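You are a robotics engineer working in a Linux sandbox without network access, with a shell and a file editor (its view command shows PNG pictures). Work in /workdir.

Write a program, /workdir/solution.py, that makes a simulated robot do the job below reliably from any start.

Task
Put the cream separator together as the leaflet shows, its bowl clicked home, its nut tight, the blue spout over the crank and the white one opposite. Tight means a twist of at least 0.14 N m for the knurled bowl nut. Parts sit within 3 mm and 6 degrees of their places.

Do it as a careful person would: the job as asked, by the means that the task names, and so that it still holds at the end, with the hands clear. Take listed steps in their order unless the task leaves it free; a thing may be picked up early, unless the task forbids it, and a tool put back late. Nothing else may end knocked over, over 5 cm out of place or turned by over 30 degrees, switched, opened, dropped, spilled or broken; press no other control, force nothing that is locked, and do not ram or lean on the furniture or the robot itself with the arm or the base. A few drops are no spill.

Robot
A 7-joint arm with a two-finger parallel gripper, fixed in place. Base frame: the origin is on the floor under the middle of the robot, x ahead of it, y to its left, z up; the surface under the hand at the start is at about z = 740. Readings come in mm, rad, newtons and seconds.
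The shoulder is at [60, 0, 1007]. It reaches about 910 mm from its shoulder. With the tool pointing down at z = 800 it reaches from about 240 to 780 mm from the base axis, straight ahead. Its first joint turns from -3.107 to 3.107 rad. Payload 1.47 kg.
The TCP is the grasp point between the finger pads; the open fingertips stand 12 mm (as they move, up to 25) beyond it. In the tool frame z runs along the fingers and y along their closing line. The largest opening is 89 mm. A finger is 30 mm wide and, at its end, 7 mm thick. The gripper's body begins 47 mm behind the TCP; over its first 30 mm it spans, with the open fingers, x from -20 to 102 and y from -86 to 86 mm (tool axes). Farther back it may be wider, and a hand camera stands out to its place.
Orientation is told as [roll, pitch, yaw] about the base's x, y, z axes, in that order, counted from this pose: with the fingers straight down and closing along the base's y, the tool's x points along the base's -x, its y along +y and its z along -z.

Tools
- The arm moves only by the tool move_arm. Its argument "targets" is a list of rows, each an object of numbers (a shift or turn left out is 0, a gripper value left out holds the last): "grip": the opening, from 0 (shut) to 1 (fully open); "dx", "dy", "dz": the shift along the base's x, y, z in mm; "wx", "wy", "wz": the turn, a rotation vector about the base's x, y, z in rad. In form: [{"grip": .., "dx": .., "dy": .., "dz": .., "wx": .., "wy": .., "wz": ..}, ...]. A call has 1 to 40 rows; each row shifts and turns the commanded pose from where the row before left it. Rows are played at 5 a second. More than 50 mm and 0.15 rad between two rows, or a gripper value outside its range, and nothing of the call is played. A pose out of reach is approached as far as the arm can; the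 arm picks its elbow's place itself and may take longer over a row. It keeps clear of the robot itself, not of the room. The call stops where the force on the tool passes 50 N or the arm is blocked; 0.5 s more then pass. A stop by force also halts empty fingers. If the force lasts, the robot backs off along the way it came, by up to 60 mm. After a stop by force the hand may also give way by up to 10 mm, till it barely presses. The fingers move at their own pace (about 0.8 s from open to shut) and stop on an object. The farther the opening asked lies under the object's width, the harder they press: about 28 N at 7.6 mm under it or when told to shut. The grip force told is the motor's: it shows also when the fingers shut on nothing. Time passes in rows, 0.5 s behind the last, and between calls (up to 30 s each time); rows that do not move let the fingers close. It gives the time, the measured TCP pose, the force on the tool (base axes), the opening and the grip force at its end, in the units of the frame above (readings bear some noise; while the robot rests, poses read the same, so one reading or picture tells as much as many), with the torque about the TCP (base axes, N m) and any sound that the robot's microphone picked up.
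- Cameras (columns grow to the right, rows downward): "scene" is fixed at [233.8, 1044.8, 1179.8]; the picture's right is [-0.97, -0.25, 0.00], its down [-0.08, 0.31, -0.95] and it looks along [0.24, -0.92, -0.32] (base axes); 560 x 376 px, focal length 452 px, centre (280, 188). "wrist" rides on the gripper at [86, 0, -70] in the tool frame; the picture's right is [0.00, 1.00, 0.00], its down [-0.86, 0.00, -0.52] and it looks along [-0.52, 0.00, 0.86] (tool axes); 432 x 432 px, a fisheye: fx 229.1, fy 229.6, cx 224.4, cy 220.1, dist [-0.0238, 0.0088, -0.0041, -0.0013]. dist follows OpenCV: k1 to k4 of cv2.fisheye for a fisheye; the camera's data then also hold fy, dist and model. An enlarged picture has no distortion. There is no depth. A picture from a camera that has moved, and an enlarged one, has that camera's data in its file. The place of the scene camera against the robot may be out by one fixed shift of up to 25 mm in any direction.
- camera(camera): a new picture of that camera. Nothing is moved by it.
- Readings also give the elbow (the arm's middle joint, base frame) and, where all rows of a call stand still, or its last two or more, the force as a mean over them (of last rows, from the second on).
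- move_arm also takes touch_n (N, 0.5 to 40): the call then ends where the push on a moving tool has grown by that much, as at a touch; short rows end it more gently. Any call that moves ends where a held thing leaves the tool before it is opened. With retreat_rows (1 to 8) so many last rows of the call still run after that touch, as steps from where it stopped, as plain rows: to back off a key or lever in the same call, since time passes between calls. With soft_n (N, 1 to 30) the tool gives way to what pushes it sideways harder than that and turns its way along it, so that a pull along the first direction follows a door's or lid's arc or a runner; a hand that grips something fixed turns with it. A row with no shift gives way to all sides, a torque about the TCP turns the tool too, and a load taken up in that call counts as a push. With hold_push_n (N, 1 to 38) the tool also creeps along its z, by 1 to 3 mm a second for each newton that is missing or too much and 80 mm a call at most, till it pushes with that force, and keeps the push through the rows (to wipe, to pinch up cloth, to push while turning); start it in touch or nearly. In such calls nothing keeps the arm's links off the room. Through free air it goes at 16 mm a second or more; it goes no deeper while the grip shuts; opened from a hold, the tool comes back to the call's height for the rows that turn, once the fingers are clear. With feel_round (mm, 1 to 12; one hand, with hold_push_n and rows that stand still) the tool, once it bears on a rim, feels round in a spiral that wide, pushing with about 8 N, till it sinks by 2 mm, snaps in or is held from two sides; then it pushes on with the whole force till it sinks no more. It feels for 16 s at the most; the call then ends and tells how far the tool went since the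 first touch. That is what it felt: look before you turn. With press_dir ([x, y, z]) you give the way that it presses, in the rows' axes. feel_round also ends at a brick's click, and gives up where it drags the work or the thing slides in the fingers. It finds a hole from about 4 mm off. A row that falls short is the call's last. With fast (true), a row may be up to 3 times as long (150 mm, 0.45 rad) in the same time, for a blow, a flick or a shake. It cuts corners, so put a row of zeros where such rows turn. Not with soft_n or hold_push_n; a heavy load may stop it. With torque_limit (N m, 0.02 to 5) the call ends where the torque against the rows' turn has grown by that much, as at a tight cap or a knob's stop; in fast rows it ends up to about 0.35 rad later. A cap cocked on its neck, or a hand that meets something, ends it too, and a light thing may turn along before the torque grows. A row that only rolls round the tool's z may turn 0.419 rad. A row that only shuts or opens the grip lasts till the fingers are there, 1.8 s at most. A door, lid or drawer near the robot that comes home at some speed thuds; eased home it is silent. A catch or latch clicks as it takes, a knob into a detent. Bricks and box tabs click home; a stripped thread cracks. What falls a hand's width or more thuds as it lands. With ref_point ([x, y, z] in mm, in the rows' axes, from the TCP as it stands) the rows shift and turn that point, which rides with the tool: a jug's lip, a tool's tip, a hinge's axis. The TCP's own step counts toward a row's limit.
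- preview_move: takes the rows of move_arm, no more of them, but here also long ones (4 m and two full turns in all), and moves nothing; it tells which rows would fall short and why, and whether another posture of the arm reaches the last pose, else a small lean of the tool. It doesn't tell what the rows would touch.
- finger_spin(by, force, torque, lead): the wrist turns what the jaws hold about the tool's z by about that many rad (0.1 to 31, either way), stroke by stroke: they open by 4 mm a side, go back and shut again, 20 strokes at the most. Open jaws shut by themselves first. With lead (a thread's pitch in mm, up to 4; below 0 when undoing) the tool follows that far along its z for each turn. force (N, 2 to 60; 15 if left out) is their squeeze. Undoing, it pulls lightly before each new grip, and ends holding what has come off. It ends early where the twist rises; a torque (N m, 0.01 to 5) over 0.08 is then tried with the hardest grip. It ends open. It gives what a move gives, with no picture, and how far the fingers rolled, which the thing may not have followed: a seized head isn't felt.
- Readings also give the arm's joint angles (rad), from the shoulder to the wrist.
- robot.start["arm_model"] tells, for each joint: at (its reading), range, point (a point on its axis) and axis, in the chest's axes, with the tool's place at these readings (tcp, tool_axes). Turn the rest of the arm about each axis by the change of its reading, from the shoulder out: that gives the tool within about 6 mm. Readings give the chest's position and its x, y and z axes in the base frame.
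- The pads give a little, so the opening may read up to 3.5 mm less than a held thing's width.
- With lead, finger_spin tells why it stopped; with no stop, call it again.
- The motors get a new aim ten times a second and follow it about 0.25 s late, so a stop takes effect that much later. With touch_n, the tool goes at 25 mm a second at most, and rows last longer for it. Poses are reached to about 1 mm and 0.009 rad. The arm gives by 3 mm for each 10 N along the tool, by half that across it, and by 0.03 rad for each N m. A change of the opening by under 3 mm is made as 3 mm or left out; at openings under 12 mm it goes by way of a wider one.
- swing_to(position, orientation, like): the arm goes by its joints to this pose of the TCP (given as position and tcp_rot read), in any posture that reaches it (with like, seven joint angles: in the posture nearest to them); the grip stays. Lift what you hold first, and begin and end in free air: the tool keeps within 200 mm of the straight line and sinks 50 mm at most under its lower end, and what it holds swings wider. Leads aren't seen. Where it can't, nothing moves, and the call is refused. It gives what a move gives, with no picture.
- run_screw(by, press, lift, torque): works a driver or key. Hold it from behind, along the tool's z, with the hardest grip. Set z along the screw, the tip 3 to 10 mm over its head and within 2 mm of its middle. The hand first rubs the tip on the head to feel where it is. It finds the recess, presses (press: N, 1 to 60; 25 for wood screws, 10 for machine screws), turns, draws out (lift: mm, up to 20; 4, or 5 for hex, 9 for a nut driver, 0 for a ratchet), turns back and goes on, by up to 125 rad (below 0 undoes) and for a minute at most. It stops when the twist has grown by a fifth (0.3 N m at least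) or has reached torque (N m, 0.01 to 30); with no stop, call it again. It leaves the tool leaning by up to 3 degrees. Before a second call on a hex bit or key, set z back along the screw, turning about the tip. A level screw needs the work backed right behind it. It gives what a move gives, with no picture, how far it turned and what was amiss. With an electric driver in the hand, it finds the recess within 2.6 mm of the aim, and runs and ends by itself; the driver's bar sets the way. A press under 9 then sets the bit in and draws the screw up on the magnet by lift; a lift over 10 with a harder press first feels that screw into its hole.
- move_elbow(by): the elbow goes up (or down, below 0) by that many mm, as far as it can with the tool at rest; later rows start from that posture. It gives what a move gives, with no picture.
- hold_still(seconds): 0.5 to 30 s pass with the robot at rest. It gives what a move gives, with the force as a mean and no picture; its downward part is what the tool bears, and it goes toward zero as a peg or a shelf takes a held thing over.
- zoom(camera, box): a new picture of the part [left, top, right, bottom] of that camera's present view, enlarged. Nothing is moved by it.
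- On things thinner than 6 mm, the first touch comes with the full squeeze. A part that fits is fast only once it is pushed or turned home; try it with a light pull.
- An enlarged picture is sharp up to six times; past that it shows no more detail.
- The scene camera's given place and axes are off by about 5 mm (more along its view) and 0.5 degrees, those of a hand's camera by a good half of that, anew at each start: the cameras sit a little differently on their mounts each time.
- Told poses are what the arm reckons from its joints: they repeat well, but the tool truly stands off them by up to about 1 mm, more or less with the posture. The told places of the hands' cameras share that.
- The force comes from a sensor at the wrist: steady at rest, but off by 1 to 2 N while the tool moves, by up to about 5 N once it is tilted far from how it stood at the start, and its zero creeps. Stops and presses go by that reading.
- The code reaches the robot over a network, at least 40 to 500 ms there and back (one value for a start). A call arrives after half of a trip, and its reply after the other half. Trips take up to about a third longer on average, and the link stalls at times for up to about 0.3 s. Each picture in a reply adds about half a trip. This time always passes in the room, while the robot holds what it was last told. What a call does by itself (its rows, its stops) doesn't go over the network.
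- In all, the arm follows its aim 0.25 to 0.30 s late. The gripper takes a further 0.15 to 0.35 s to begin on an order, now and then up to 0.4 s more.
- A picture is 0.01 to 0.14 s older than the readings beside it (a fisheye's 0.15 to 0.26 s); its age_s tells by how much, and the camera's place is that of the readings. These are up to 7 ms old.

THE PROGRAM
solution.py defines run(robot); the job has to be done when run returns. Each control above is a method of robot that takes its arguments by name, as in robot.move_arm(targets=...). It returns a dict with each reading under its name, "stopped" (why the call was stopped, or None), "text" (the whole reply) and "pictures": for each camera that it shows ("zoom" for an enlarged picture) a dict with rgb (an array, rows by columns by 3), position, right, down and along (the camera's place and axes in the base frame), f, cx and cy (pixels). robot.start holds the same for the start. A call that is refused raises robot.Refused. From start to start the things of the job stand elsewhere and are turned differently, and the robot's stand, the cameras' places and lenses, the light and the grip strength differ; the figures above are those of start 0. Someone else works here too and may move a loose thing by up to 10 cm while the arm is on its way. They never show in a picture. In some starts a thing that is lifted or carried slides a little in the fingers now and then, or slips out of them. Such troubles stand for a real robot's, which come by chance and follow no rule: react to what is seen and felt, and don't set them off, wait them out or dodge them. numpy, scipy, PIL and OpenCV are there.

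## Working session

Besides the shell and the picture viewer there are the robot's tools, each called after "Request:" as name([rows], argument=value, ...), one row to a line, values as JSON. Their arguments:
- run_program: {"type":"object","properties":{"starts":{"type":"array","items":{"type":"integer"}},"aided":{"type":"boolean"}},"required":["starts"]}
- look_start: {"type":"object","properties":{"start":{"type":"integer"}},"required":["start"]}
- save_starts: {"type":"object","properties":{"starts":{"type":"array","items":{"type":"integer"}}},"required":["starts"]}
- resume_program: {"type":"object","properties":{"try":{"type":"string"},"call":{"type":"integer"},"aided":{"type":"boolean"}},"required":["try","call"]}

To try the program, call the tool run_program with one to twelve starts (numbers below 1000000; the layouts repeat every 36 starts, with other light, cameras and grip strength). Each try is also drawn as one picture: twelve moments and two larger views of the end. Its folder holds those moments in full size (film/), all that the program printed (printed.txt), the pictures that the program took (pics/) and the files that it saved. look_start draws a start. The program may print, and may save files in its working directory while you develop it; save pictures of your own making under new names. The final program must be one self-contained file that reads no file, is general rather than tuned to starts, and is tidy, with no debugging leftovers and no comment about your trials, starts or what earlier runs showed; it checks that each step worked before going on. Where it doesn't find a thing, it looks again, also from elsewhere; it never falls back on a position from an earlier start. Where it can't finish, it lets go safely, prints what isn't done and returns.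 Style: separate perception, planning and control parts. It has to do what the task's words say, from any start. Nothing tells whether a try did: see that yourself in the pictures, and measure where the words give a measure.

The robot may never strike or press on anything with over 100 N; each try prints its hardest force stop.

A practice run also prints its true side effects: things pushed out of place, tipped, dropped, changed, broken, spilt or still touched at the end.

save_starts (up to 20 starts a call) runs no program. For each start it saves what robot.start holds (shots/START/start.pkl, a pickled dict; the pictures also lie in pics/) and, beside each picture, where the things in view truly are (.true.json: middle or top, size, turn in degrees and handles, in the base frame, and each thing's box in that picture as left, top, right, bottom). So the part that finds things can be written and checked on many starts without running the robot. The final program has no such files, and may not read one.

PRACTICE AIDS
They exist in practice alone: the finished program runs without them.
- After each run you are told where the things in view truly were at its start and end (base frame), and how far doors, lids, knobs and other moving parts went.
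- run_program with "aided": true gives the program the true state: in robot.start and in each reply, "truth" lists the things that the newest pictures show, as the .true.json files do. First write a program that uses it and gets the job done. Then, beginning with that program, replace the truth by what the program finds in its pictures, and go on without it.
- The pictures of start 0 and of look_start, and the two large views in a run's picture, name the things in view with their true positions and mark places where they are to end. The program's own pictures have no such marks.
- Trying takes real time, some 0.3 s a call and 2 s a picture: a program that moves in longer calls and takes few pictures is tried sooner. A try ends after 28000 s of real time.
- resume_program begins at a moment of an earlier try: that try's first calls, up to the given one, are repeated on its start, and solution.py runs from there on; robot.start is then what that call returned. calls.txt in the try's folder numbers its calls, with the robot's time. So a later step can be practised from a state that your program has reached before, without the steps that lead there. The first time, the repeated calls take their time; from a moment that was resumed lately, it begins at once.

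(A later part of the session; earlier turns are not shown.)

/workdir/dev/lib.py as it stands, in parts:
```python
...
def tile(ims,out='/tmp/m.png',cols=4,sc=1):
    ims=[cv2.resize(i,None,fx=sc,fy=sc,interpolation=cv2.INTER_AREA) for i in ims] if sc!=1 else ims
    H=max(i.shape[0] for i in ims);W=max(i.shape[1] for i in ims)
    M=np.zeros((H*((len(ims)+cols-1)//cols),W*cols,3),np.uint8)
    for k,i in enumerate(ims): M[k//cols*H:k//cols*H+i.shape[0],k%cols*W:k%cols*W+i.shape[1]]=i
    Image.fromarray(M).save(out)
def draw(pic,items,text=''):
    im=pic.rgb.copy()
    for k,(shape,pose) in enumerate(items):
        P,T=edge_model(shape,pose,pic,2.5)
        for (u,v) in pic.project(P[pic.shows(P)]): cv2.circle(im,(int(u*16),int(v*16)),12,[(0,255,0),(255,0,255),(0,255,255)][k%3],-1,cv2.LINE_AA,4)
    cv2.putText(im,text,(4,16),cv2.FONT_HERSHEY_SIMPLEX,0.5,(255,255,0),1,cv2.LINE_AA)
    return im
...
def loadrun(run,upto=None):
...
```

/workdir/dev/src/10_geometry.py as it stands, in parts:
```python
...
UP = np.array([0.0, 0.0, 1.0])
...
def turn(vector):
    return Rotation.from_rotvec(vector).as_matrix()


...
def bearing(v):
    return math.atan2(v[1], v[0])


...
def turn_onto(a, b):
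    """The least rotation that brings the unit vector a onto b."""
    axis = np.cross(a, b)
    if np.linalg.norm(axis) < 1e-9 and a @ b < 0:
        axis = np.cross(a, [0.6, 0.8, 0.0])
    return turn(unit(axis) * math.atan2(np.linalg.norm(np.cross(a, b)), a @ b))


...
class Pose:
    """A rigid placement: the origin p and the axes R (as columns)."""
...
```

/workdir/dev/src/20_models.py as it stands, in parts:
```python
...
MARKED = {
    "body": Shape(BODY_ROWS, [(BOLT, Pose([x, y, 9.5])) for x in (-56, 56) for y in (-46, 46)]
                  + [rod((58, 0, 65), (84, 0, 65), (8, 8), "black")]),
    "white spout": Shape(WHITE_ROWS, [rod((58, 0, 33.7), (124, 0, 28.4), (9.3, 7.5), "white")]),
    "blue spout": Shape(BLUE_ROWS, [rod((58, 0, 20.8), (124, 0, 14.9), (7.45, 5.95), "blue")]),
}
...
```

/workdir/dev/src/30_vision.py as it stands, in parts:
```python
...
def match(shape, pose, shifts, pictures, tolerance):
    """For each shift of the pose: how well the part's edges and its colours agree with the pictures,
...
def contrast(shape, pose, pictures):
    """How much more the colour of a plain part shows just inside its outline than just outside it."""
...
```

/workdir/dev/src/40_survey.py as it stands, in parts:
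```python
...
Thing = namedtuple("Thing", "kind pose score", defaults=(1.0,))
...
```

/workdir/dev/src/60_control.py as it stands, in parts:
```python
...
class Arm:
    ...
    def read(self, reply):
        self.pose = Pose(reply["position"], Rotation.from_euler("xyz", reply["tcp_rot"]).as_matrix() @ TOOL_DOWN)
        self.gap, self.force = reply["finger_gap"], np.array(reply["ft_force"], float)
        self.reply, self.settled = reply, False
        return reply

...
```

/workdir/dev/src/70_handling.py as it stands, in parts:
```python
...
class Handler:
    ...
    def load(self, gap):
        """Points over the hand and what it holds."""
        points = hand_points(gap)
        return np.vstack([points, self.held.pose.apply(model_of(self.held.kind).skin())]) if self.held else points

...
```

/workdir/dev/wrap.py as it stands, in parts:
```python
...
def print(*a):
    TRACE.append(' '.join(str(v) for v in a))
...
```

Request:
run_program(starts=[57,58,59,61])

```text
start 57: the program ran to its end; ended at 1114 s after 626 calls; force stops 0; side effects: none; picture: runs/073_start57/film.png
truly, at the start (base frame, mm): bowl ring middle [351.0, 224.0, 753.0], turned -79.0 degrees; disc carrier middle [754.0, 238.0, 762.0], turned -16.0 degrees; separator disc middle [558.0, 392.0, 771.0], turned -102.0 degrees; separator disc middle [543.0, 323.0, 771.0], turned -102.0 degrees; separator disc middle [529.0, 255.0, 771.0], turned -102.0 degrees; separator disc middle [515.0, 186.0, 771.0], turned -102.0 degrees; separator disc middle [640.0, 375.0, 771.0], turned -102.0 degrees; separator disc middle [626.0, 306.0, 771.0], turned -102.0 degrees; separator disc middle [611.0, 238.0, 771.0], turned -102.0 degrees; top disc middle [597.0, 169.0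, 777.0], turned -102.0 degrees; bowl hood middle [369.0, 67.0, 768.0], turned 45.0 degrees; skim milk spout middle [427.0, -266.0, 764.0], turned -169.0 degrees; cream spout middle [436.0, -482.0, 756.0], turned 179.0 degrees; float chamber middle [620.0, -256.0, 763.0], turned 93.0 degrees; milk float middle [675.0, -51.0, 750.0], turned -126.0 degrees; milk tank middle [651.0, -426.0, 784.0], turned 172.0 degrees
truly, at the end (base frame, mm): skim milk spout middle [531.0, -14.0, 892.0], turned -92.0 degrees; cream spout middle [530.0, -85.0, 922.0], turned -91.0 degrees; float chamber middle [530.0, -49.0, 955.0], turned 127.0 degrees; milk tank middle [530.0, -50.0, 1015.0], turned -129.0 degrees; tap plug middle [530.0, -50.0, 1035.0], turned -133.0 degrees
! SLID disc d [-0.35  0.09 -1.29] w [-3.07 -0.07  0.01] share 0.92 world [530.5  -49.85 962.45] tilt 3.1 yaw -38.6
! done

start 58: the program ran to its end; ended at 1331 s after 575 calls; force stops 0; side effects: none; picture: runs/073_start58/film.png
truly, at the start (base frame, mm): bowl ring middle [334.0, 298.0, 753.0], turned -62.0 degrees; disc carrier middle [366.0, 498.0, 762.0], turned -9.0 degrees; separator disc middle [486.0, 508.0, 771.0], turned -93.0 degrees; separator disc middle [482.0, 438.0, 771.0], turned -93.0 degrees; separator disc middle [479.0, 368.0, 771.0], turned -93.0 degrees; separator disc middle [475.0, 298.0, 771.0], turned -93.0 degrees; separator disc middle [570.0, 504.0, 771.0], turned -93.0 degrees; separator disc middle [566.0, 434.0, 771.0], turned -93.0 degrees; separator disc middle [563.0, 364.0, 771.0], turned -93.0 degrees; top disc middle [559.0, 294.0, 777.0], turned -93.0 degrees; bowl hood middle [710.0, 359.0, 768.0], turned -78.0 degrees; skim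 milk spout middle [323.0, -74.0, 764.0], turned -98.0 degrees; cream spout middle [344.0, -317.0, 756.0], turned 156.0 degrees; float chamber middle [587.0, -153.0, 763.0], turned -89.0 degrees; milk float middle [745.0, 243.0, 750.0], turned -148.0 degrees; milk tank middle [564.0, -343.0, 784.0], turned 104.0 degrees
truly, at the end (base frame, mm): skim milk spout middle [479.0, 85.0, 892.0], turned -89.0 degrees; cream spout middle [480.0, 16.0, 922.0], turned -90.0 degrees; float chamber middle [480.0, 50.0, 955.0], turned -38.0 degrees; milk tank middle [480.0, 50.0, 1015.0], turned 145.0 degrees; tap plug middle [480.0, 50.0, 1035.0], turned -110.0 degrees; separator crank middle [480.0, -42.0, 774.0], turned to 0.0 degrees (shut 0.0, open 360.0)
truly, parts that move: separator crank turns from 0 (shut) to 360 (open) degrees: 0 at the start, 0 to 0 on the way, 0 at the end
! SLID white spout d [-1.57  1.77 -1.56] w [-0.39 -0.54  0.  ] share 0.77 world [ 317.71 -110.83  801.42] tilt 0.7 yaw 81.6
! OFF white spout [ 0.37  0.84 -0.17] tilt 0.1 yaw 3.6 share 0.83
! done

start 59: the program ran to its end; ended at 1370 s after 653 calls; force stops 0; side effects: none; picture: runs/073_start59/film.png
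truly, at the start (base frame, mm): bowl ring middle [502.0, 189.0, 753.0], turned -96.0 degrees; disc carrier middle [466.0, -97.0, 762.0], turned -23.0 degrees; separator disc middle [608.0, 403.0, 771.0], turned -90.0 degrees; separator disc middle [608.0, 333.0, 771.0], turned -90.0 degrees; separator disc middle [608.0, 263.0, 771.0], turned -90.0 degrees; separator disc middle [608.0, 193.0, 771.0], turned -90.0 degrees; separator disc middle [692.0, 403.0, 771.0], turned -90.0 degrees; separator disc middle [692.0, 333.0, 771.0], turned -90.0 degrees; separator disc middle [692.0, 263.0, 771.0], turned -90.0 degrees; top disc middle [692.0, 193.0, 777.0], turned -90.0 degrees; bowl hood middle [794.0, 279.0, 768.0], turned 154.0 degrees; skim milk spout middle [558.0, -249.0, 764.0], turned -174.0 degrees; cream spout middle [577.0, -454.0, 756.0], turned 101.0 degrees; float chamber middle [756.0, -59.0, 763.0], turned -49.0 degrees; milk float middle [821.0, 151.0, 750.0], turned 125.0 degrees; milk tank middle [757.0, -342.0, 784.0], turned -91.0 degrees
truly, at the end (base frame, mm): skim milk spout middle [630.0, -15.0, 892.0], turned -90.0 degrees; cream spout middle [630.0, -85.0, 922.0], turned -89.0 degrees; float chamber middle [629.0, -51.0, 955.0], turned 127.0 degrees; milk tank middle [630.0, -51.0, 1015.0], turned -73.0 degrees; tap plug middle [629.0, -50.0, 1035.0], turned -63.0 degrees
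! SLID base d [-0.04  0.03  3.77] w [-0.19 -0.15 -0.  ] share 0.83 world [630.62 -51.38 884.16] tilt 0.1 yaw -12.5
! SLID ring d [-0.92 -1.2  -1.73] w [ 5.96  0.05 -0.02] share 0.97 world [505.28 203.11 811.88] tilt 10.7 yaw -0.6
! SLID nut d [1.01 0.1  2.38] w [-0.21  0.52 -0.  ] share 0.67 world [631.29 -51.39 950.78] tilt 0.7 yaw -41.1
! LOST white spout [ 523.5  -253.14  740.  ] ['set_on', 'pick_up', 'reach_round', 'see'] call 432
! SLID white spout d [-1.16  2.86  0.91] w [-0.46 -0.03 -0.  ] share 0.82 world [ 470.   -297.32  798.28] tilt 0.4 yaw 1.8
! SLID white spout d [-1.67  3.15  4.48] w [-3.9  -2.65  1.45] share 0.82 world [632.12 -54.82 958.62] tilt 4.8 yaw 89.2
! LOST plug [ 448.15 -397.68  744.13] ['set_on', 'lower_onto', 'target_on'] call 593
! SLID plug d [ 3.92 -1.24 -3.64] w [ 1.44  1.02 -0.11] share 0.89 world [ 434.17 -320.66  804.54] tilt 1.8 yaw 0.4
! LOST plug [ 478.71 -381.93  744.13] ['set_on', 'lower_onto', 'target_on'] call 617
! done

start 61: the program ran to its end; ended at 1071 s after 587 calls; force stops 0; side effects: none; picture: runs/073_start61/film.png
truly, at the start (base frame, mm): bowl ring middle [307.0, 310.0, 753.0], turned -108.0 degrees; disc carrier middle [518.0, -20.0, 762.0], turned 130.0 degrees; separator disc middle [437.0, 578.0, 771.0], turned -86.0 degrees; separator disc middle [442.0, 508.0, 771.0], turned -86.0 degrees; separator disc middle [447.0, 438.0, 771.0], turned -86.0 degrees; separator disc middle [452.0, 368.0, 771.0], turned -86.0 degrees; separator disc middle [521.0, 583.0, 771.0], turned -86.0 degrees; separator disc middle [526.0, 514.0, 771.0], turned -86.0 degrees; separator disc middle [531.0, 444.0, 771.0], turned -86.0 degrees; top disc middle [536.0, 374.0, 777.0], turned -86.0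 degrees; bowl hood middle [318.0, 467.0, 768.0], turned -73.0 degrees; skim milk spout middle [351.0, -90.0, 764.0], turned 42.0 degrees; cream spout middle [318.0, -355.0, 756.0], turned -39.0 degrees; float chamber middle [627.0, 134.0, 763.0], turned 4.0 degrees; milk float middle [699.0, 286.0, 750.0], turned -109.0 degrees; milk tank middle [541.0, -311.0, 784.0], turned -173.0 degrees
truly, at the end (base frame, mm): skim milk spout middle [481.0, 136.0, 892.0], turned -90.0 degrees; cream spout middle [481.0, 66.0, 922.0], turned -90.0 degrees; float chamber middle [480.0, 100.0, 955.0], turned -9.0 degrees; milk tank middle [479.0, 100.0, 1015.0], turned -127.0 degrees; tap plug middle [479.0, 100.0, 1035.0], turned -105.0 degrees; separator crank middle [480.0, 8.0, 774.0], turned to 0.0 degrees (shut 0.0, open 360.0)
truly, parts that move: separator crank turns from 0 (shut) to 360 (open) degrees: 0 at the start, 0 to 0 on the way, 0 at the end
! SLID white spout d [ 0.31 -2.64  0.38] w [ 0.53 -0.09  0.02] share 0.74 world [380.81 -67.35 800.9 ] tilt 0.7 yaw -137.5
! done
```

```bash
cd /workdir; sed -n '/===== 18/,$p' runs/073_start59/trace.txt | cut -c1-230 | grep -v picture; echo; sed -n '/===== 13/,/===== 14/p' runs/073_start58/trace.txt | grep -v "^ #" | cut -c1-200
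```

```text
===== 18 plug
GRASP plug Grasp heading -1.56 (out 0.19) tip 0.15 side 0
 #572 swing {} t1201 [590.6, 100.6, 1119.5] F [-0.3, -0.4, 0.9] T [0.09, -0.03, 0.01] gap 14.1 0.1 
 #573 move_ {'d': [0.0, 0.0, 0.0], 'g': 39.6} t1203 [590.7, 100.5, 1119.6] F [-0.3, -0.4, 0.9] T [0.07, -0.04, 0.02] gap 39.9 0.0 mean force: [-0.34, -0.46, 0.91]
 #574 move_ {'d': [100.6, 19.1, -68.0]} t1205 [690.6, 120.0, 1052.6] F [-0.4, -0.4, 0.9] T [0.08, -0.06, 0.02] gap 39.9 0.1 
 #575 move_ {'d': [0.0, 0.0, -113.4]} t1207 [689.9, 119.6, 938.4] F [-0.3, -0.3, -0.1] T [0.05, -0.03, 0.03] gap 39.9 0.1 
SEE plug [692.02 121.22 752.  ] tilt 0.0 yaw 0.0 moved [ 1.02 -0.78  0.  ] share 0.89
 #577 move_ {'d': [1.0, -0.8, -43.0]} t1209 [691.9, 119.4, 896.3] F [-0.4, -0.3, 0.7] T [0.07, -0.06, 0.02] gap 39.9 0.1 
 #578 move_ {'touch_n': 4, 'd': [0.0, 0.0, -32.5]} t1212 [691.4, 119.1, 863.8] F [-0.4, -0.2, 1.0] T [0.06, -0.06, 0.02] gap 39.9 0.1 
SEE plug [691.84 121.05 752.  ] tilt 0.0 yaw 0.0 moved [-0.19 -0.17  0.  ] share 0.89
 #580 move_ {'d': [0.0, 0.0, 0.0], 'g': 0.0} t1215 [691.8, 118.9, 864.2] F [-0.7, -0.6, 3.1] T [0.08, -0.01, 0.02] gap 22.0 27.8 mean force: [-0.39, -0.36, 1.35]
 #581 move_ {'touch_n': 15, 'd': [0.0, 0.0, 25.0]} t1217 [691.7, 119.3, 887.9] F [-0.5, -0.3, 0.0] T [0.06, -0.06, 0.02] gap 22.0 27.8 
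 #582 move_ {'d': [0.0, 0.0, 35.0]} t1219 [691.7, 119.1, 921.6] F [-0.6, -0.4, 0.3] T [0.08, -0.08, 0.03] gap 22.0 27.9 
HELD plug d [-0.46  0.1   0.07] w [-0.15 -0.19 -0.02] share 0.89 world [691.63 121.05 809.42] tilt 0.2 yaw 0.1
 #584 move_ {'touch_n': 12, 'd': [0.0, 0.0, 120.0]} t1226 [691.6, 118.9, 1043.3] F [-0.6, -0.5, 0.1] T [0.09, -0.09, 0.02] gap 22.0 27.8 
 #585 move_ {'d': [-180.1, -33.9, 163.4]} t1230 [511.7, 85.4, 1206.3] F [-0.2, -1.0, 0.0] T [0.17, -0.01, 0.01] gap 22.0 27.6 
 #587 hold_ {'seconds': 0.5} t1232 [512.2, 85.6, 1206.5] F [-0.6, -0.7, 0.2] T [0.12, -0.09, 0.02] gap 22.0 28.1 mean force: [-0.48, -0.69, 0.23]
 #588 move_ {'d': [-90.7, -369.9, -56.6]} t1238 [421.0, -281.3, 1149.1] F [-0.2, -3.5, -1.0] T [0.31, 0.0, 0.07] gap 22.0 27.6 out of reach, approached as far as the arm can: row 26 (row 26: joint 2, 7 at its end (1 is at the shou
 #589 move_ {'d': [17.9, -14.1, 0.0]} t1239 [428.3, -287.8, 1151.4] F [0.0, -3.6, -1.6] T [0.26, -0.01, 0.06] gap 22.0 28.4 out of reach, approached as far as the arm can: row 1 (row 1: joint 2, 7 at its end (1 is at the shoulder)
 #590 move_ {'d': [0.0, 0.0, -328.9]} t1240 [427.1, -288.6, 1139.8] F [0.0, -3.4, -1.3] T [0.28, 0.01, 0.05] gap 22.0 27.5 out of reach, approached as far as the arm can: row 1 (row 1: joint 2, 7 at its end (1 is at the shoulder);
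 #591 move_ {'touch_n': 3, 'd': [0.0, 0.0, -32.0]} t1242 [425.0, -289.8, 1123.5] F [-0.1, -3.4, -1.4] T [0.26, 0.0, 0.06] gap 22.0 28.0 out of reach, approached as far as the arm can: row 7 (row 7: joint 2, 7 at its end (1 is at t
 #592 move_ {'d': [0.0, 0.0, 0.0], 'g': 34.2} t1244 [425.1, -289.8, 1123.6] F [0.1, -3.4, -0.7] T [0.24, 0.01, 0.04] gap 35.0 0.0 mean force: [0.07, -3.41, -1.0] | heard: thud
 #593 move_ {'d': [2.2, 0.3, 70.5]} t1245 [426.8, -289.0, 1194.4] F [0.1, -3.8, -1.1] T [0.22, 0.01, 0.05] gap 35.0 0.0 
! LOST plug [ 448.15 -397.68  744.13] ['set_on', 'lower_onto', 'target_on'] call 593
 #594 move_ {'d': [0.0, 0.0, 282.9]} t1248 [426.0, -288.7, 1382.0] F [0.0, -3.3, -0.5] T [0.25, 0.01, 0.05] gap 35.0 0.1 out of reach, approached as far as the arm can: row 6 (row 6: joint 1, 7 at its end (1 is at the shoulder); s
 #595 swing {} t1252 [344.3, -356.0, 1133.8] F [-0.6, -1.9, 0.3] T [0.29, -0.06, 0.08] gap 35.0 0.0 
 #596 move_ {'d': [0.0, 0.0, 0.0], 'g': 88.8} t1254 [344.4, -355.9, 1134.2] F [-0.4, -1.8, 0.4] T [0.26, -0.05, 0.07] gap 88.9 0.1 mean force: [-0.37, -1.84, 0.36]
 #598 swing {} t1257 [409.2, -292.5, 1133.8] F [-0.5, -2.0, 0.3] T [0.29, -0.06, 0.09] gap 88.9 0.0 
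SURVEY {'plug': 1} -> plug [ 429 -319    0] t0 0.30
GRASP plug Grasp heading -0.71 (out -0.71) tip 0.15 side 0
 #600 swing {} t1262 [429.9, -321.1, 1108.7] F [-0.3, -1.1, 1.2] T [0.18, -0.01, 0.03] gap 88.9 0.1 
 #601 move_ {'d': [0.0, 0.0, 0.0], 'g': 39.6} t1264 [430.7, -320.7, 1108.0] F [-0.3, -0.8, 0.9] T [0.13, -0.03, 0.02] gap 39.5 0.0 mean force: [-0.39, -0.79, 0.88]
 #602 move_ {'d': [0.0, 0.0, -181.7]} t1266 [430.6, -321.0, 927.2] F [-0.4, -1.1, 1.0] T [0.17, -0.05, 0.03] gap 39.5 0.0 
SEE plug [ 430.28 -319.17  740.  ] tilt 0.0 yaw 0.0 moved [ 1.28 -0.17  0.  ] share 0.88
 #604 move_ {'d': [1.3, -0.2, -43.0]} t1268 [431.4, -321.2, 883.4] F [-0.5, -0.9, 0.9] T [0.14, -0.06, 0.03] gap 39.5 0.0 
 #605 move_ {'touch_n': 4, 'd': [0.0, 0.0, -32.5]} t1270 [431.0, -320.8, 851.1] F [-0.3, -1.0, 0.9] T [0.15, -0.03, 0.03] gap 39.5 0.0 
SEE plug [ 430.43 -319.06  740.  ] tilt 0.0 yaw 0.0 moved [0.15 0.11 0.  ] share 0.89
 #607 move_ {'d': [0.0, 0.0, 0.0], 'g': 0.0} t1273 [431.1, -320.9, 851.1] F [-0.5, -0.7, 0.9] T [0.12, -0.06, 0.03] gap 22.0 27.9 mean force: [-0.51, -0.8, 0.86]
 #608 move_ {'touch_n': 15, 'd': [0.0, 0.0, 25.0]} t1275 [430.8, -320.9, 877.1] F [-0.5, -0.7, -0.1] T [0.12, -0.07, 0.03] gap 22.0 27.8 
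 #609 move_ {'d': [0.0, 0.0, 35.0]} t1276 [431.1, -320.7, 911.5] F [-0.8, -0.8, -0.3] T [0.13, -0.11, 0.03] gap 22.0 27.8 
! SLID plug d [ 3.92 -1.24 -3.64] w [ 1.44  1.02 -0.11] share 0.89 world [ 434.17 -320.66  804.54] tilt 1.8 yaw 0.4
 #611 move_ {'touch_n': 12, 'd': [0.0, 0.0, 120.0]} t1283 [431.2, -321.4, 1031.3] F [-0.4, -0.8, -0.1] T [0.12, -0.05, 0.02] gap 22.0 28.2 
 #612 move_ {'d': [0.0, 0.0, 170.1]} t1286 [431.6, -321.1, 1201.3] F [0.1, -0.8, -0.4] T [0.12, 0.02, 0.02] gap 22.0 28.0 
 #613 swing {} t1289 [406.9, -321.1, 1149.8] F [-0.4, -5.4, -3.0] T [0.11, -0.23, 0.6] gap 22.0 27.6 
 #614 move_ {'d': [0.0, 0.0, -328.9]} t1292 [407.6, -320.5, 820.7] F [-0.4, -5.4, -2.8] T [0.13, -0.21, 0.6] gap 22.0 27.4 
 #615 move_ {'touch_n': 3, 'd': [0.0, 0.0, -32.0]} t1295 [407.9, -320.7, 789.2] F [-0.5, -5.4, -2.3] T [0.1, -0.24, 0.59] gap 22.0 28.4 
 #616 move_ {'d': [0.0, 0.0, 0.0], 'g': 34.2} t1297 [407.8, -320.7, 789.3] F [-0.6, -5.3, -2.2] T [0.08, -0.25, 0.59] gap 34.6 0.1 mean force: [-0.57, -5.37, -2.22]
 #617 move_ {'d': [-0.0, -0.0, 70.5]} t1298 [407.8, -320.4, 859.6] F [-0.4, -5.4, -2.4] T [0.08, -0.25, 0.59] gap 34.6 0.0 
! LOST plug [ 478.71 -381.93  744.13] ['set_on', 'lower_onto', 'target_on'] call 617
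 #618 move_ {'d': [0.0, 0.0, 263.5]} t1301 [407.7, -320.6, 1123.9] F [-0.3, -5.2, -2.2] T [0.08, -0.24, 0.58] gap 34.6 0.1 
 #619 swing {} t1304 [371.7, -346.9, 1133.5] F [-0.9, -1.6, 0.0] T [0.23, -0.12, 0.09] gap 34.6 0.1 
 #620 move_ {'d': [0.0, 0.0, 0.0], 'g': 88.8} t1306 [371.9, -347.3, 1133.4] F [-0.8, -1.5, 0.0] T [0.21, -0.1, 0.08] gap 88.9 0.0 mean force: [-0.9, -1.57, 0.01]
 #622 swing {} t1309 [434.1, -279.7, 1133.4] F [-0.9, -1.5, 0.0] T [0.21, -0.13, 0.09] gap 88.9 0.0 
SURVEY {'plug': 1} -> plug [ 490 -390    3] t84 0.40
GRASP plug FallenGrasp heading -0.76 (out -0.74) tip 0.90 side 1
 #624 swing {} t1318 [414.7, -319.6, 1112.8] F [-0.8, -4.3, -1.4] T [0.3, -0.18, 0.44] gap 88.9 0.2 
 #625 move_ {'d': [0.0, 0.0, 0.0], 'g': 39.6} t1321 [414.7, -319.6, 1112.9] F [-0.8, -4.2, -1.3] T [0.29, -0.17, 0.43] gap 39.9 0.2 mean force: [-0.79, -4.2, -1.35]
 #626 move_ {'d': [0.0, 0.0, -264.7]} t1323 [414.4, -319.7, 848.8] F [-0.9, -3.9, -1.4] T [0.26, -0.19, 0.4] gap 39.9 0.0 
SEE plug [ 489.42 -389.29  745.67] tilt 86.5 yaw 136.6 moved [-0.16  1.18  2.51] share 0.90
 #628 move_ {'d': [-0.3, 1.6, -44.8]} t1325 [414.1, -317.8, 803.7] F [-0.8, -4.1, -1.3] T [0.29, -0.17, 0.42] gap 39.9 0.0 
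 #629 move_ {'touch_n': 4, 'd': [0.0, 0.0, -32.9]} t1328 [414.8, -318.2, 771.3] F [-0.9, -4.2, -1.4] T [0.28, -0.2, 0.43] gap 39.9 0.1 
SEE plug [ 489.84 -389.1   745.67] tilt 86.5 yaw 136.6 moved [0.42 0.19 0.  ] share 0.85
 #631 move_ {'d': [0.0, 0.0, 0.0], 'g': 0.0} t1330 [414.6, -318.1, 771.3] F [-0.7, -4.1, -1.2] T [0.28, -0.17, 0.42] gap 21.7 27.9 mean force: [-0.76, -4.13, -1.27]
 #632 move_ {'touch_n': 15, 'd': [0.0, 0.0, 25.0]} t1332 [414.0, -317.3, 795.4] F [-0.7, -4.3, -2.1] T [0.32, -0.15, 0.43] gap 21.7 27.7 
 #633 move_ {'d': [0.0, 0.0, 35.0]} t1333 [414.4, -317.9, 830.6] F [-0.6, -4.4, -1.9] T [0.32, -0.13, 0.41] gap 21.7 27.6 
HELD plug d [-0.31  0.38 -0.13] w [-0.35 -0.33  0.25] share 0.97 world [ 489.44 -388.83  805.57] tilt 86.4 yaw 137.6
 #635 move_ {'d': [0.0, 0.0, 294.3]} t1338 [413.6, -317.6, 1125.5] F [-0.6, -4.0, -1.7] T [0.31, -0.11, 0.39] gap 21.7 27.7 
 #636 move_ {'d': [-56.4, 50.7, 0.0]} t1340 [358.0, -267.6, 1125.6] F [-0.4, -4.2, -1.9] T [0.32, -0.12, 0.39] gap 21.7 27.9 
 #637 swing {} t1344 [459.0, -26.3, 1197.7] F [-0.9, -2.6, -0.8] T [0.31, -0.11, 0.2] gap 21.7 27.7 
 #638 move_ {'d': [158.7, -10.5, 0.0]} t1346 [617.4, -36.2, 1199.1] F [-0.6, -2.7, -0.8] T [0.33, -0.07, 0.2] gap 21.7 27.5 
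 #639 move_ {'d': [0.0, 0.0, -20.0]} t1348 [618.0, -37.4, 1178.7] F [-0.8, -2.7, -0.7] T [0.34, -0.08, 0.21] gap 21.7 27.9 
HELD plug d [-0.39  0.03  0.21] w [-0.12 -0.22  0.09] share 0.95 world [ 631.03  -51.18 1073.8 ] tilt 0.3 yaw -47.6
 #641 move_ {'touch_n': 3, 'd': [0.0, 0.0, -64.0]} t1353 [617.9, -37.0, 1114.4] F [-0.8, -2.9, -0.6] T [0.37, -0.08, 0.23] gap 21.7 28.2 
HELD plug d [-0.01  0.05 -0.06] w [-0.01 -0.13  0.01] share 0.92 world [ 631.09  -50.82 1010.18] tilt 0.4 yaw -47.6
 #643 move_ {'d': [-0.1, -0.4, -0.1]} t1354 [618.0, -36.7, 1114.5] F [-0.7, -2.8, -0.7] T [0.35, -0.07, 0.21] gap 21.7 28.1 
HELD plug d [ 0.07  0.01 -0.1 ] w [-0.01 -0.05  0.  ] share 0.93 world [ 630.38  -51.14 1009.96] tilt 0.3 yaw -47.6
 #645 move_ {'touch_n': 3, 'd': [0.0, 0.0, -17.2]} t1357 [617.9, -37.2, 1097.8] F [-0.8, -2.8, -0.8] T [0.35, -0.09, 0.22] gap 21.7 28.2 
 #646 move_ {'touch_n': 3, 'd': [0.0, 0.0, -12.0]} t1359 [617.9, -37.0, 1087.3] F [-1.2, -2.7, 1.7] T [0.3, -0.11, 0.22] gap 21.7 27.9 
 #647 move_ {'d': [0.0, 0.0, 1.3]} t1360 [617.8, -36.9, 1087.3] F [-0.4, -2.9, 0.8] T [0.3, -0.17, 0.22] gap 21.7 27.9 
 #648 move_ {'d': [0.0, 0.0, 0.0], 'g': 34.2} t1362 [617.8, -37.0, 1087.3] F [-0.9, -2.7, -0.3] T [0.32, -0.12, 0.22] gap 34.6 0.0 mean force: [-0.74, -2.72, 0.03]
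 #649 move_ {'d': [0.2, 0.8, 60.5]} t1363 [618.0, -36.4, 1147.0] F [-0.4, -2.9, -0.2] T [0.36, -0.04, 0.19] gap 34.6 0.0 
ON plug [-1.07 -1.54 -0.67] tilt 0.5 yaw -0.0 share 0.92
 #651 hold_ {'seconds': 0.5} t1366 [617.9, -36.5, 1147.8] F [-0.6, -2.8, 0.0] T [0.34, -0.05, 0.2] gap 34.6 0.1 mean force: [-0.59, -2.85, -0.07]
== checkpoint 18 call 651
 #652 move_ {'d': [0.0, 0.0, 3.8]} t1367 [617.6, -36.2, 1151.8] F [-0.8, -2.8, 0.0] T [0.34, -0.08, 0.21] gap 34.6 0.1 
 #653 swing {} t1370 [460.2, 0.3, 1197.0] F [-0.6, 0.1, 1.2] T [-0.02, -0.08, 0.01] gap 34.6 0.1 
! done

===== 13 white spout
GRASP white spout Grasp heading 0.35 (out -0.40) tip 0.00 side -1
SEE white spout [ 317.63 -108.27  740.  ] tilt 0.0 yaw 81.6 moved [ 0.63 -0.27  0.  ] share 0.88
SEE white spout [ 317.95 -108.5   740.  ] tilt 0.0 yaw 81.6 moved [ 0.32 -0.23  0.  ] share 0.72
! SLID white spout d [-1.57  1.77 -1.56] w [-0.39 -0.54  0.  ] share 0.77 world [ 317.71 -110.83  801.42] tilt 0.7 yaw 81.6
HELD white spout d [0.17 0.54 0.48] w [-0.66  0.12 -0.01] share 0.72 world [480.62  49.59 962.77] tilt 0.8 yaw 90.2
HELD white spout d [-0.09  0.24 -0.04] w [-0.2  -0.13  0.  ] share 0.70 world [480.87  49.34 882.69] tilt 0.9 yaw 90.2
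HELD white spout d [ 0.12 -0.13  0.26] w [ 0.06  0.2  -0.  ] share 0.69 world [480.04  49.8  882.77] tilt 0.1 yaw 89.8
! OFF white spout [ 0.37  0.84 -0.17] tilt 0.1 yaw 3.6 share 0.83
ON white spout [0.84 1.27 0.35] tilt 0.4 yaw 1.4 share 0.88
== checkpoint 13 call 454
===== 14 blue spout
```

```bash
cd /workdir; grep -c "out of reach" runs/0[5-7]*/trace.txt | grep -v ":0"; grep -h "out of reach" runs/0[5-7]*/trace.txt | cut -c1-420 | head -20; sed -n 584,590p runs/073_start59/calls.txt | cut -c1-600; grep -i -c "refus" runs/0[5-7]*/calls.txt | grep -v ":0"; grep -h "thud" runs/07*/trace.txt | cut -c1-250
```

```text
runs/062_start48/trace.txt:1
runs/068_start52/trace.txt:3
runs/073_start59/trace.txt:5
 #704 move_ {'d': [0.0, 0.0, 50.0]} t1198 [513.7, 25.6, 1249.2] F [0.2, 0.0, 0.6] T [0.02, 0.02, 0.0] gap 0.0 23.0 out of reach, approached as far as the arm can: row 2 (row 2: the arm is stretched; short by 6.0 mm and 0.0 rad)
 #698 move_ {'d': [-56.8, -12.0, -8.4]} t1334 [537.9, -333.0, 1014.1] F [0.2, 0.1, -1.0] T [-0.01, 0.02, -0.03] gap 54.8 27.6 out of reach, approached as far as the arm can: row 24 (row 24: joint 7 at its end (1 is at the shoulder); short by 2.0 mm and 0.105 rad)
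 #699 move_ {'d': [0.0, 0.0, -215.9]} t1335 [537.9, -332.6, 1008.3] F [0.5, 0.4, -0.8] T [-0.04, 0.05, -0.03] gap 54.8 28.0 out of reach, approached as far as the arm can: row 1 (row 1: joint 7 at its end (1 is at the shoulder); short by 30.0 mm and 0.0 rad)
 #703 move_ {'d': [0.0, 0.0, 166.6]} t1344 [537.7, -343.2, 1199.7] F [0.7, 0.1, -0.5] T [-0.02, 0.06, -0.02] gap 62.8 0.0 out of reach, approached as far as the arm can: row 5 (row 5: joint 7 at its end (1 is at the shoulder); short by 22.0 mm and 0.0 rad)
 #588 move_ {'d': [-90.7, -369.9, -56.6]} t1238 [421.0, -281.3, 1149.1] F [-0.2, -3.5, -1.0] T [0.31, 0.0, 0.07] gap 22.0 27.6 out of reach, approached as far as the arm can: row 26 (row 26: joint 2, 7 at its end (1 is at the shoulder); short by 3.0 mm and 0.035 rad)
 #589 move_ {'d': [17.9, -14.1, 0.0]} t1239 [428.3, -287.8, 1151.4] F [0.0, -3.6, -1.6] T [0.26, -0.01, 0.06] gap 22.0 28.4 out of reach, approached as far as the arm can: row 1 (row 1: joint 2, 7 at its end (1 is at the shoulder); short by 12.0 mm and 0.017 rad)
 #590 move_ {'d': [0.0, 0.0, -328.9]} t1240 [427.1, -288.6, 1139.8] F [0.0, -3.4, -1.3] T [0.28, 0.01, 0.05] gap 22.0 27.5 out of reach, approached as far as the arm can: row 1 (row 1: joint 2, 7 at its end (1 is at the shoulder); short by 25.0 mm and 0.0 rad)
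 #591 move_ {'touch_n': 3, 'd': [0.0, 0.0, -32.0]} t1242 [425.0, -289.8, 1123.5] F [-0.1, -3.4, -1.4] T [0.26, 0.0, 0.06] gap 22.0 28.0 out of reach, approached as far as the arm can: row 7 (row 7: joint 2, 7 at its end (1 is at the shoulder); short by 5.0 mm and 0.017 rad)
 #594 move_ {'d': [0.0, 0.0, 282.9]} t1248 [426.0, -288.7, 1382.0] F [0.0, -3.3, -0.5] T [0.25, 0.01, 0.05] gap 35.0 0.1 out of reach, approached as far as the arm can: row 6 (row 6: joint 1, 7 at its end (1 is at the shoulder); short by 24.0 mm and 0.0 rad)
584 1226.4 s move_arm
585 1229.9 s move_arm
586 1231.7 s hold_still
587 1237.7 s move_arm
588 1238.8 s move_arm
589 1239.8 s move_arm
590 1242.1 s move_arm
 #644 move_ {'d': [0.0, 0.0, -264.9]} t1183 [660.1, 95.7, 849.1] F [0.0, 2.1, 0.1] T [-0.19, 0.01, -0.18] gap 23.5 0.0 heard: thud
 #751 move_ {'d': [0.0, 0.0, 50.0]} t1426 [529.1, -0.4, 1160.0] F [0.2, 0.1, -0.4] T [-0.02, 0.01, -0.01] gap 0.0 22.2 heard: thud, thud
 #818 move_ {'d': [0.0, 0.0, 174.5]} t1564 [404.2, -335.9, 1128.4] F [-0.7, 0.4, 0.0] T [-0.04, -0.11, 0.0] gap 0.0 20.3 heard: thud | stopped in row 5: the held thing left the tool; the commanded pose is now the measured one
 #450 swing {'d': [53.9, 44.7, -0.1], 'g': 15.1} t901 [501.5, -143.3, 1047.4] F [0.6, -0.6, -0.9] T [0.11, 0.1, 0.02] gap 0.0 22.1 mean force: [0.49, -0.69, -0.8] | heard: thud
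 #592 move_ {'d': [0.0, 0.0, 0.0], 'g': 34.2} t1244 [425.1, -289.8, 1123.6] F [0.1, -3.4, -0.7] T [0.24, 0.01, 0.04] gap 35.0 0.0 mean force: [0.07, -3.41, -1.0] | heard: thud
```

```bash
cd /workdir; for f in runs/0[5-7]*/trace.txt; do n=$(grep "hold_ " -A1 $f | grep -v "checkpoint" | grep -c "move_"); python3 - "$f" <<'EOF'
import sys,re
L=open(sys.argv[1]).read().split('\n')
for i,l in enumerate(L):
    if ' hold_ ' in l and not L[i+1].startswith('== checkpoint'):
        print(sys.argv[1][5:-10],'|',L[i-1][:95],'|',L[i+1][:95])
EOF
done 2>/dev/null | head -50; sed -n '/#69[0-9] /,+0p' runs/068_start52/trace.txt | cut -c1-200
```

```text
059_start39 | REFUSED the controller broke the call off; the robot may have moved | REFUSED the controller broke the call off; the robot may have moved
059_start39 | REFUSED the controller broke the call off; the robot may have moved |  #405 finge {'by': 25, 'force': 15, 'torque': 0.25, 'lead': 1.25} t830 [629.3, -100.1, 962.1] F
062_start46 |  #206 move_ {'d': [0.0, 0.0, 61.6]} t362 [518.7, 214.0, 1009.8] F [1.1, 1.4, -1.7] T [0.0, -0.1 |  #209 move_ {'d': [-45.3, -226.7, 3.7]} t367 [473.7, -13.3, 1012.6] F [0.0, -0.9, 1.4] T [0.22,
063_start46 |  #182 move_ {'d': [0.0, 0.0, 61.4]} t344 [518.5, 212.8, 1009.0] F [1.3, 0.9, -1.8] T [0.06, -0. |  #185 move_ {'d': [-45.5, -225.8, 5.6]} t350 [474.1, -12.4, 1016.2] F [0.2, -0.9, 1.5] T [0.22,
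065_start45 |  #405 move_ {'d': [0.0, 0.0, 64.9]} t689 [395.0, 436.8, 1032.8] F [-0.3, -0.9, -0.8] T [0.01, 0 |  #408 move_ {'d': [284.0, -398.5, -18.4]} t694 [679.8, 37.9, 1015.7] F [-0.2, -1.7, -1.3] T [0.
067_start51 |  #416 move_ {'d': [0.0, 0.0, 182.7]} t741 [536.2, 238.2, 1006.5] F [0.2, -0.4, -0.2] T [0.05, - |  #419 move_ {'d': [85.6, -287.8, 0.5]} t745 [622.4, -50.0, 1005.8] F [0.7, -0.9, -2.3] T [0.07,
068_start52 |  #562 move_ {'d': [0.0, 0.0, 60.9]} t1041 [496.3, 131.8, 1026.7] F [0.2, -0.1, -0.3] T [0.02, 0 |  #565 move_ {'d': [-41.2, -367.8, -1.8]} t1050 [456.5, -235.1, 1024.8] F [-1.5, 0.7, -2.9] T [-
068_start52 |  #594 move_ {'d': [0.0, 0.0, 60.0]} t1113 [531.7, -362.9, 1020.8] F [1.5, 1.8, -2.2] T [-0.3, - |  #597 move_ {'d': [3.6, 30.4, -6.7]} t1120 [536.8, -333.1, 1013.1] F [0.9, 0.2, -1.2] T [-0.03,
068_start52 |  #629 move_ {'d': [-7.2, 4.2, 0.0]} t1187 [595.3, -313.3, 1021.2] F [1.4, 1.3, -2.0] T [-0.18,  |  #632 move_ {'d': [-60.5, -19.4, -6.9]} t1194 [534.7, -332.6, 1014.5] F [0.8, 0.2, -0.9] T [-0.
068_start52 |  #695 move_ {'d': [0.0, 0.0, 61.4]} t1327 [591.4, -320.4, 1022.0] F [0.6, 0.4, -0.7] T [0.0, 0. |  #698 move_ {'d': [-56.8, -12.0, -8.4]} t1334 [537.9, -333.0, 1014.1] F [0.2, 0.1, -1.0] T [-0.
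070_start55 |  #765 move_ {'d': [-205.6, -32.9, 0.0]} t1426 [454.2, 63.2, 1124.6] F [-0.3, 1.5, -0.3] T [-0.1 |  #768 move_ {'d': [-83.2, -314.0, -2.2]} t1430 [372.2, -251.1, 1122.7] F [-0.4, 2.0, -0.3] T [-
071_start74 |  #709 move_ {'d': [0.0, 0.0, 293.6]} t1274 [486.4, -218.3, 1124.3] F [-0.2, 0.3, -0.6] T [0.01, |  #712 move_ {'d': [93.7, 237.2, 74.7]} t1281 [579.1, 19.2, 1200.1] F [-0.6, 0.1, -0.3] T [0.02,
073_start59 |  #585 move_ {'d': [-180.1, -33.9, 163.4]} t1230 [511.7, 85.4, 1206.3] F [-0.2, -1.0, 0.0] T [0. |  #588 move_ {'d': [-90.7, -369.9, -56.6]} t1238 [421.0, -281.3, 1149.1] F [-0.2, -3.5, -1.0] T 
 #690 move_ {'d': [0.0, 0.0, 0.0], 'g': 0.0} t1316 [591.3, -321.0, 780.9] F [0.5, 0.2, -0.4] T [0.01, 0.02, 0.0] gap 54.8 28.0 mean force: [0.49, 0.17, -0.33]
 #691 move_ {'touch_n': 15, 'd': [0.0, 0.0, 25.0]} t1318 [591.2, -320.9, 805.2] F [0.7, 0.3, -1.0] T [0.03, 0.01, 0.0] gap 54.8 27.7 
 #692 move_ {'d': [0.0, 0.0, 35.0]} t1318 [591.5, -320.8, 840.6] F [0.4, 0.3, -0.8] T [0.01, 0.02, -0.02] gap 54.8 27.5 
 #693 picture 54
 #694 move_ {'touch_n': 12, 'd': [0.0, 0.0, 120.0]} t1325 [591.0, -321.1, 960.6] F [0.4, 0.4, -0.7] T [0.01, 0.01, -0.04] gap 54.8 27.8 
 #695 move_ {'d': [0.0, 0.0, 61.4]} t1327 [591.4, -320.4, 1022.0] F [0.6, 0.4, -0.7] T [0.0, 0.03, -0.03] gap 54.8 27.6 
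 #697 hold_ {'seconds': 0.5} t1329 [591.4, -320.8, 1022.2] F [0.6, 0.5, -0.9] T [0.01, 0.02, -0.03] gap 54.8 28.0 mean force: [0.64, 0.48, -0.84]
 #698 move_ {'d': [-56.8, -12.0, -8.4]} t1334 [537.9, -333.0, 1014.1] F [0.2, 0.1, -1.0] T [-0.01, 0.02, -0.03] gap 54.8 27.6 out of reach, approached as far as the arm can: row 24 (row 24: joint 7 at
 #699 move_ {'d': [0.0, 0.0, -215.9]} t1335 [537.9, -332.6, 1008.3] F [0.5, 0.4, -0.8] T [-0.04, 0.05, -0.03] gap 54.8 28.0 out of reach, approached as far as the arm can: row 1 (row 1: joint 7 at its
```

```bash
cd /workdir; python3 -c "
import pickle; d=pickle.load(open('shots/0/start.pkl','rb')); print(list(d))"; grep -n "picture\|spout" runs/073_start58/trace.txt | sed -n '/===== 13/,/===== 15/p' | cut -c1-120; cat > /tmp/y5.py <<'EOF'
exec(open('/workdir/dev/lib.py').read())
rig,pics=loadrun('073_start58'); ims=[]
deg=lambda p: math.degrees(bearing(p.R[:,0]))
for i,p in enumerate(pics):
    if p.tag=='white spout' and p.items and p.items[0][1][2]>860:
        _,pp,R,share,_,_=p.items[0]; th=Thing('white spout',Pose(pp,R))
        marks,upright=MARKED[th.kind],Pose(pp,turn_onto(UP,th.pose.axis))
        def clearness(angle):
            pose = upright @ Pose([0, 0, 0], turn(UP * angle))
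            return float(np.mean([match(shape, pose @ at, np.zeros((1, 3)), [p], 1.0)[0][0]+ contrast(shape, pose @ at, [p]) for shape, at in marks.attachments]))
        print(i,'%.1f'%deg(th.pose),np.round([clearness(math.radians(a)) for a in range(86,97)],2))
        ims.append(draw(p,[(marks,th.pose)],str(i)))
tile(ims,cols=3)
EOF
python3 /tmp/y5.py
```

```text
['stopped', 'text', 'time', 'position', 'tcp_rot', 'ft_force', 'torque', 'finger_gap', 'grasp_force', 'joint angles', 'elbow', 'chest position', 'chest axes', 'pictures', 'arm_model']
569:===== 13 white spout
570:GRASP white spout Grasp heading 0.35 (out -0.40) tip 0.00 side -1
574: #428 picture 115
575:SEE white spout [ 317.63 -108.27  740.  ] tilt 0.0 yaw 81.6 moved [ 0.63 -0.27  0.  ] share 0.88
578: #431 picture 116
579:SEE white spout [ 317.95 -108.5   740.  ] tilt 0.0 yaw 81.6 moved [ 0.32 -0.23  0.  ] share 0.72
583: #435 picture 117
584:! SLID white spout d [-1.57  1.77 -1.56] w [-0.39 -0.54  0.  ] share 0.77 world [ 317.71 -110.83  801.42] tilt 0.7 y
588: #439 picture 118
589:HELD white spout d [0.17 0.54 0.48] w [-0.66  0.12 -0.01] share 0.72 world [480.62  49.59 962.77] tilt 0.8 yaw 90.2
591: #441 picture 119
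592:HELD white spout d [-0.09  0.24 -0.04] w [-0.2  -0.13  0.  ] share 0.70 world [480.87  49.34 882.69] tilt 0.9 yaw 90
594: #443 picture 120
595:HELD white spout d [ 0.12 -0.13  0.26] w [ 0.06  0.2  -0.  ] share 0.69 world [480.04  49.8  882.77] tilt 0.1 yaw 89
599: #447 picture 121
600:! OFF white spout [ 0.37  0.84 -0.17] tilt 0.1 yaw 3.6 share 0.83
604: #451 picture 122
606: #453 picture 123
607:ON white spout [0.84 1.27 0.35] tilt 0.4 yaw 1.4 share 0.88
610:===== 14 blue spout
611:GRASP blue spout Grasp heading -2.56 (out -0.81) tip 0.00 side 1
615: #458 picture 124
616:SEE blue spout [ 375.72 -331.51  740.  ] tilt 0.0 yaw 155.8 moved [-0.28 -0.51  0.  ] share 0.88
619: #461 picture 125
620:SEE blue spout [ 375.54 -331.27  740.  ] tilt 0.0 yaw 155.8 moved [-0.18  0.24  0.  ] share 0.86
624: #465 picture 126
625:HELD blue spout d [-0.94 -2.16  0.15] w [ 0.28 -0.02 -0.  ] share 0.86 world [ 376.67 -332.84  799.67] tilt 0.1 yaw 
629: #469 picture 127
630:HELD blue spout d [ 0.04 -0.14  0.27] w [ 0.49  0.   -0.  ] share 0.82 world [480.2   49.68 962.8 ] tilt 0.4 yaw -89
632: #471 picture 128
633:HELD blue spout d [-0.    0.    0.05] w [0.03 0.02 0.  ] share 0.80 world [480.5   49.95 920.45] tilt 0.4 yaw -89.8
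637: #475 picture 129
638:ON blue spout [-0.36  0.16 -0.33] tilt 0.1 yaw -0.3 share 0.81
646: #480 picture 130
650: #483 picture 131
655: #487 picture 132
660: #491 picture 133
663: #493 picture 134
668: #497 picture 135
678: #503 picture 136
682: #506 picture 137
687: #510 picture 138
694: #516 picture 139
700: #521 picture 140
709: #526 picture 141
713: #529 picture 142
718: #533 picture 143
724: #538 picture 144
727: #540 picture 145
730: #542 picture 146
736: #547 picture 147
745: #552 picture 148
749: #555 picture 149
754: #559 picture 150
760: #564 picture 151
763: #566 picture 152
766: #568 picture 153
772: #573 picture 154
118 90.2 [ 0.05  0.04  0.03  0.03  0.05  0.04  0.01 -0.02 -0.05 -0.05 -0.04]
119 90.2 [ 0.02  0.02  0.01  0.01  0.03  0.03  0.01 -0.03 -0.03 -0.01 -0.01]
120 89.8 [ 0.01  0.01  0.02  0.04  0.04  0.02  0.   -0.03 -0.03 -0.02 -0.05]
121 93.7 [0.56 0.67 0.64 0.5  1.1  1.43 1.54 1.43 1.08 0.77 0.7 ]
122 91.4 [0.28 0.24 0.16 0.19 0.86 1.49 1.34 1.   0.59 0.38 0.36]
123 91.4 [0.1  0.06 0.04 0.1  0.42 1.63 1.77 0.96 0.38 0.21 0.12]
```

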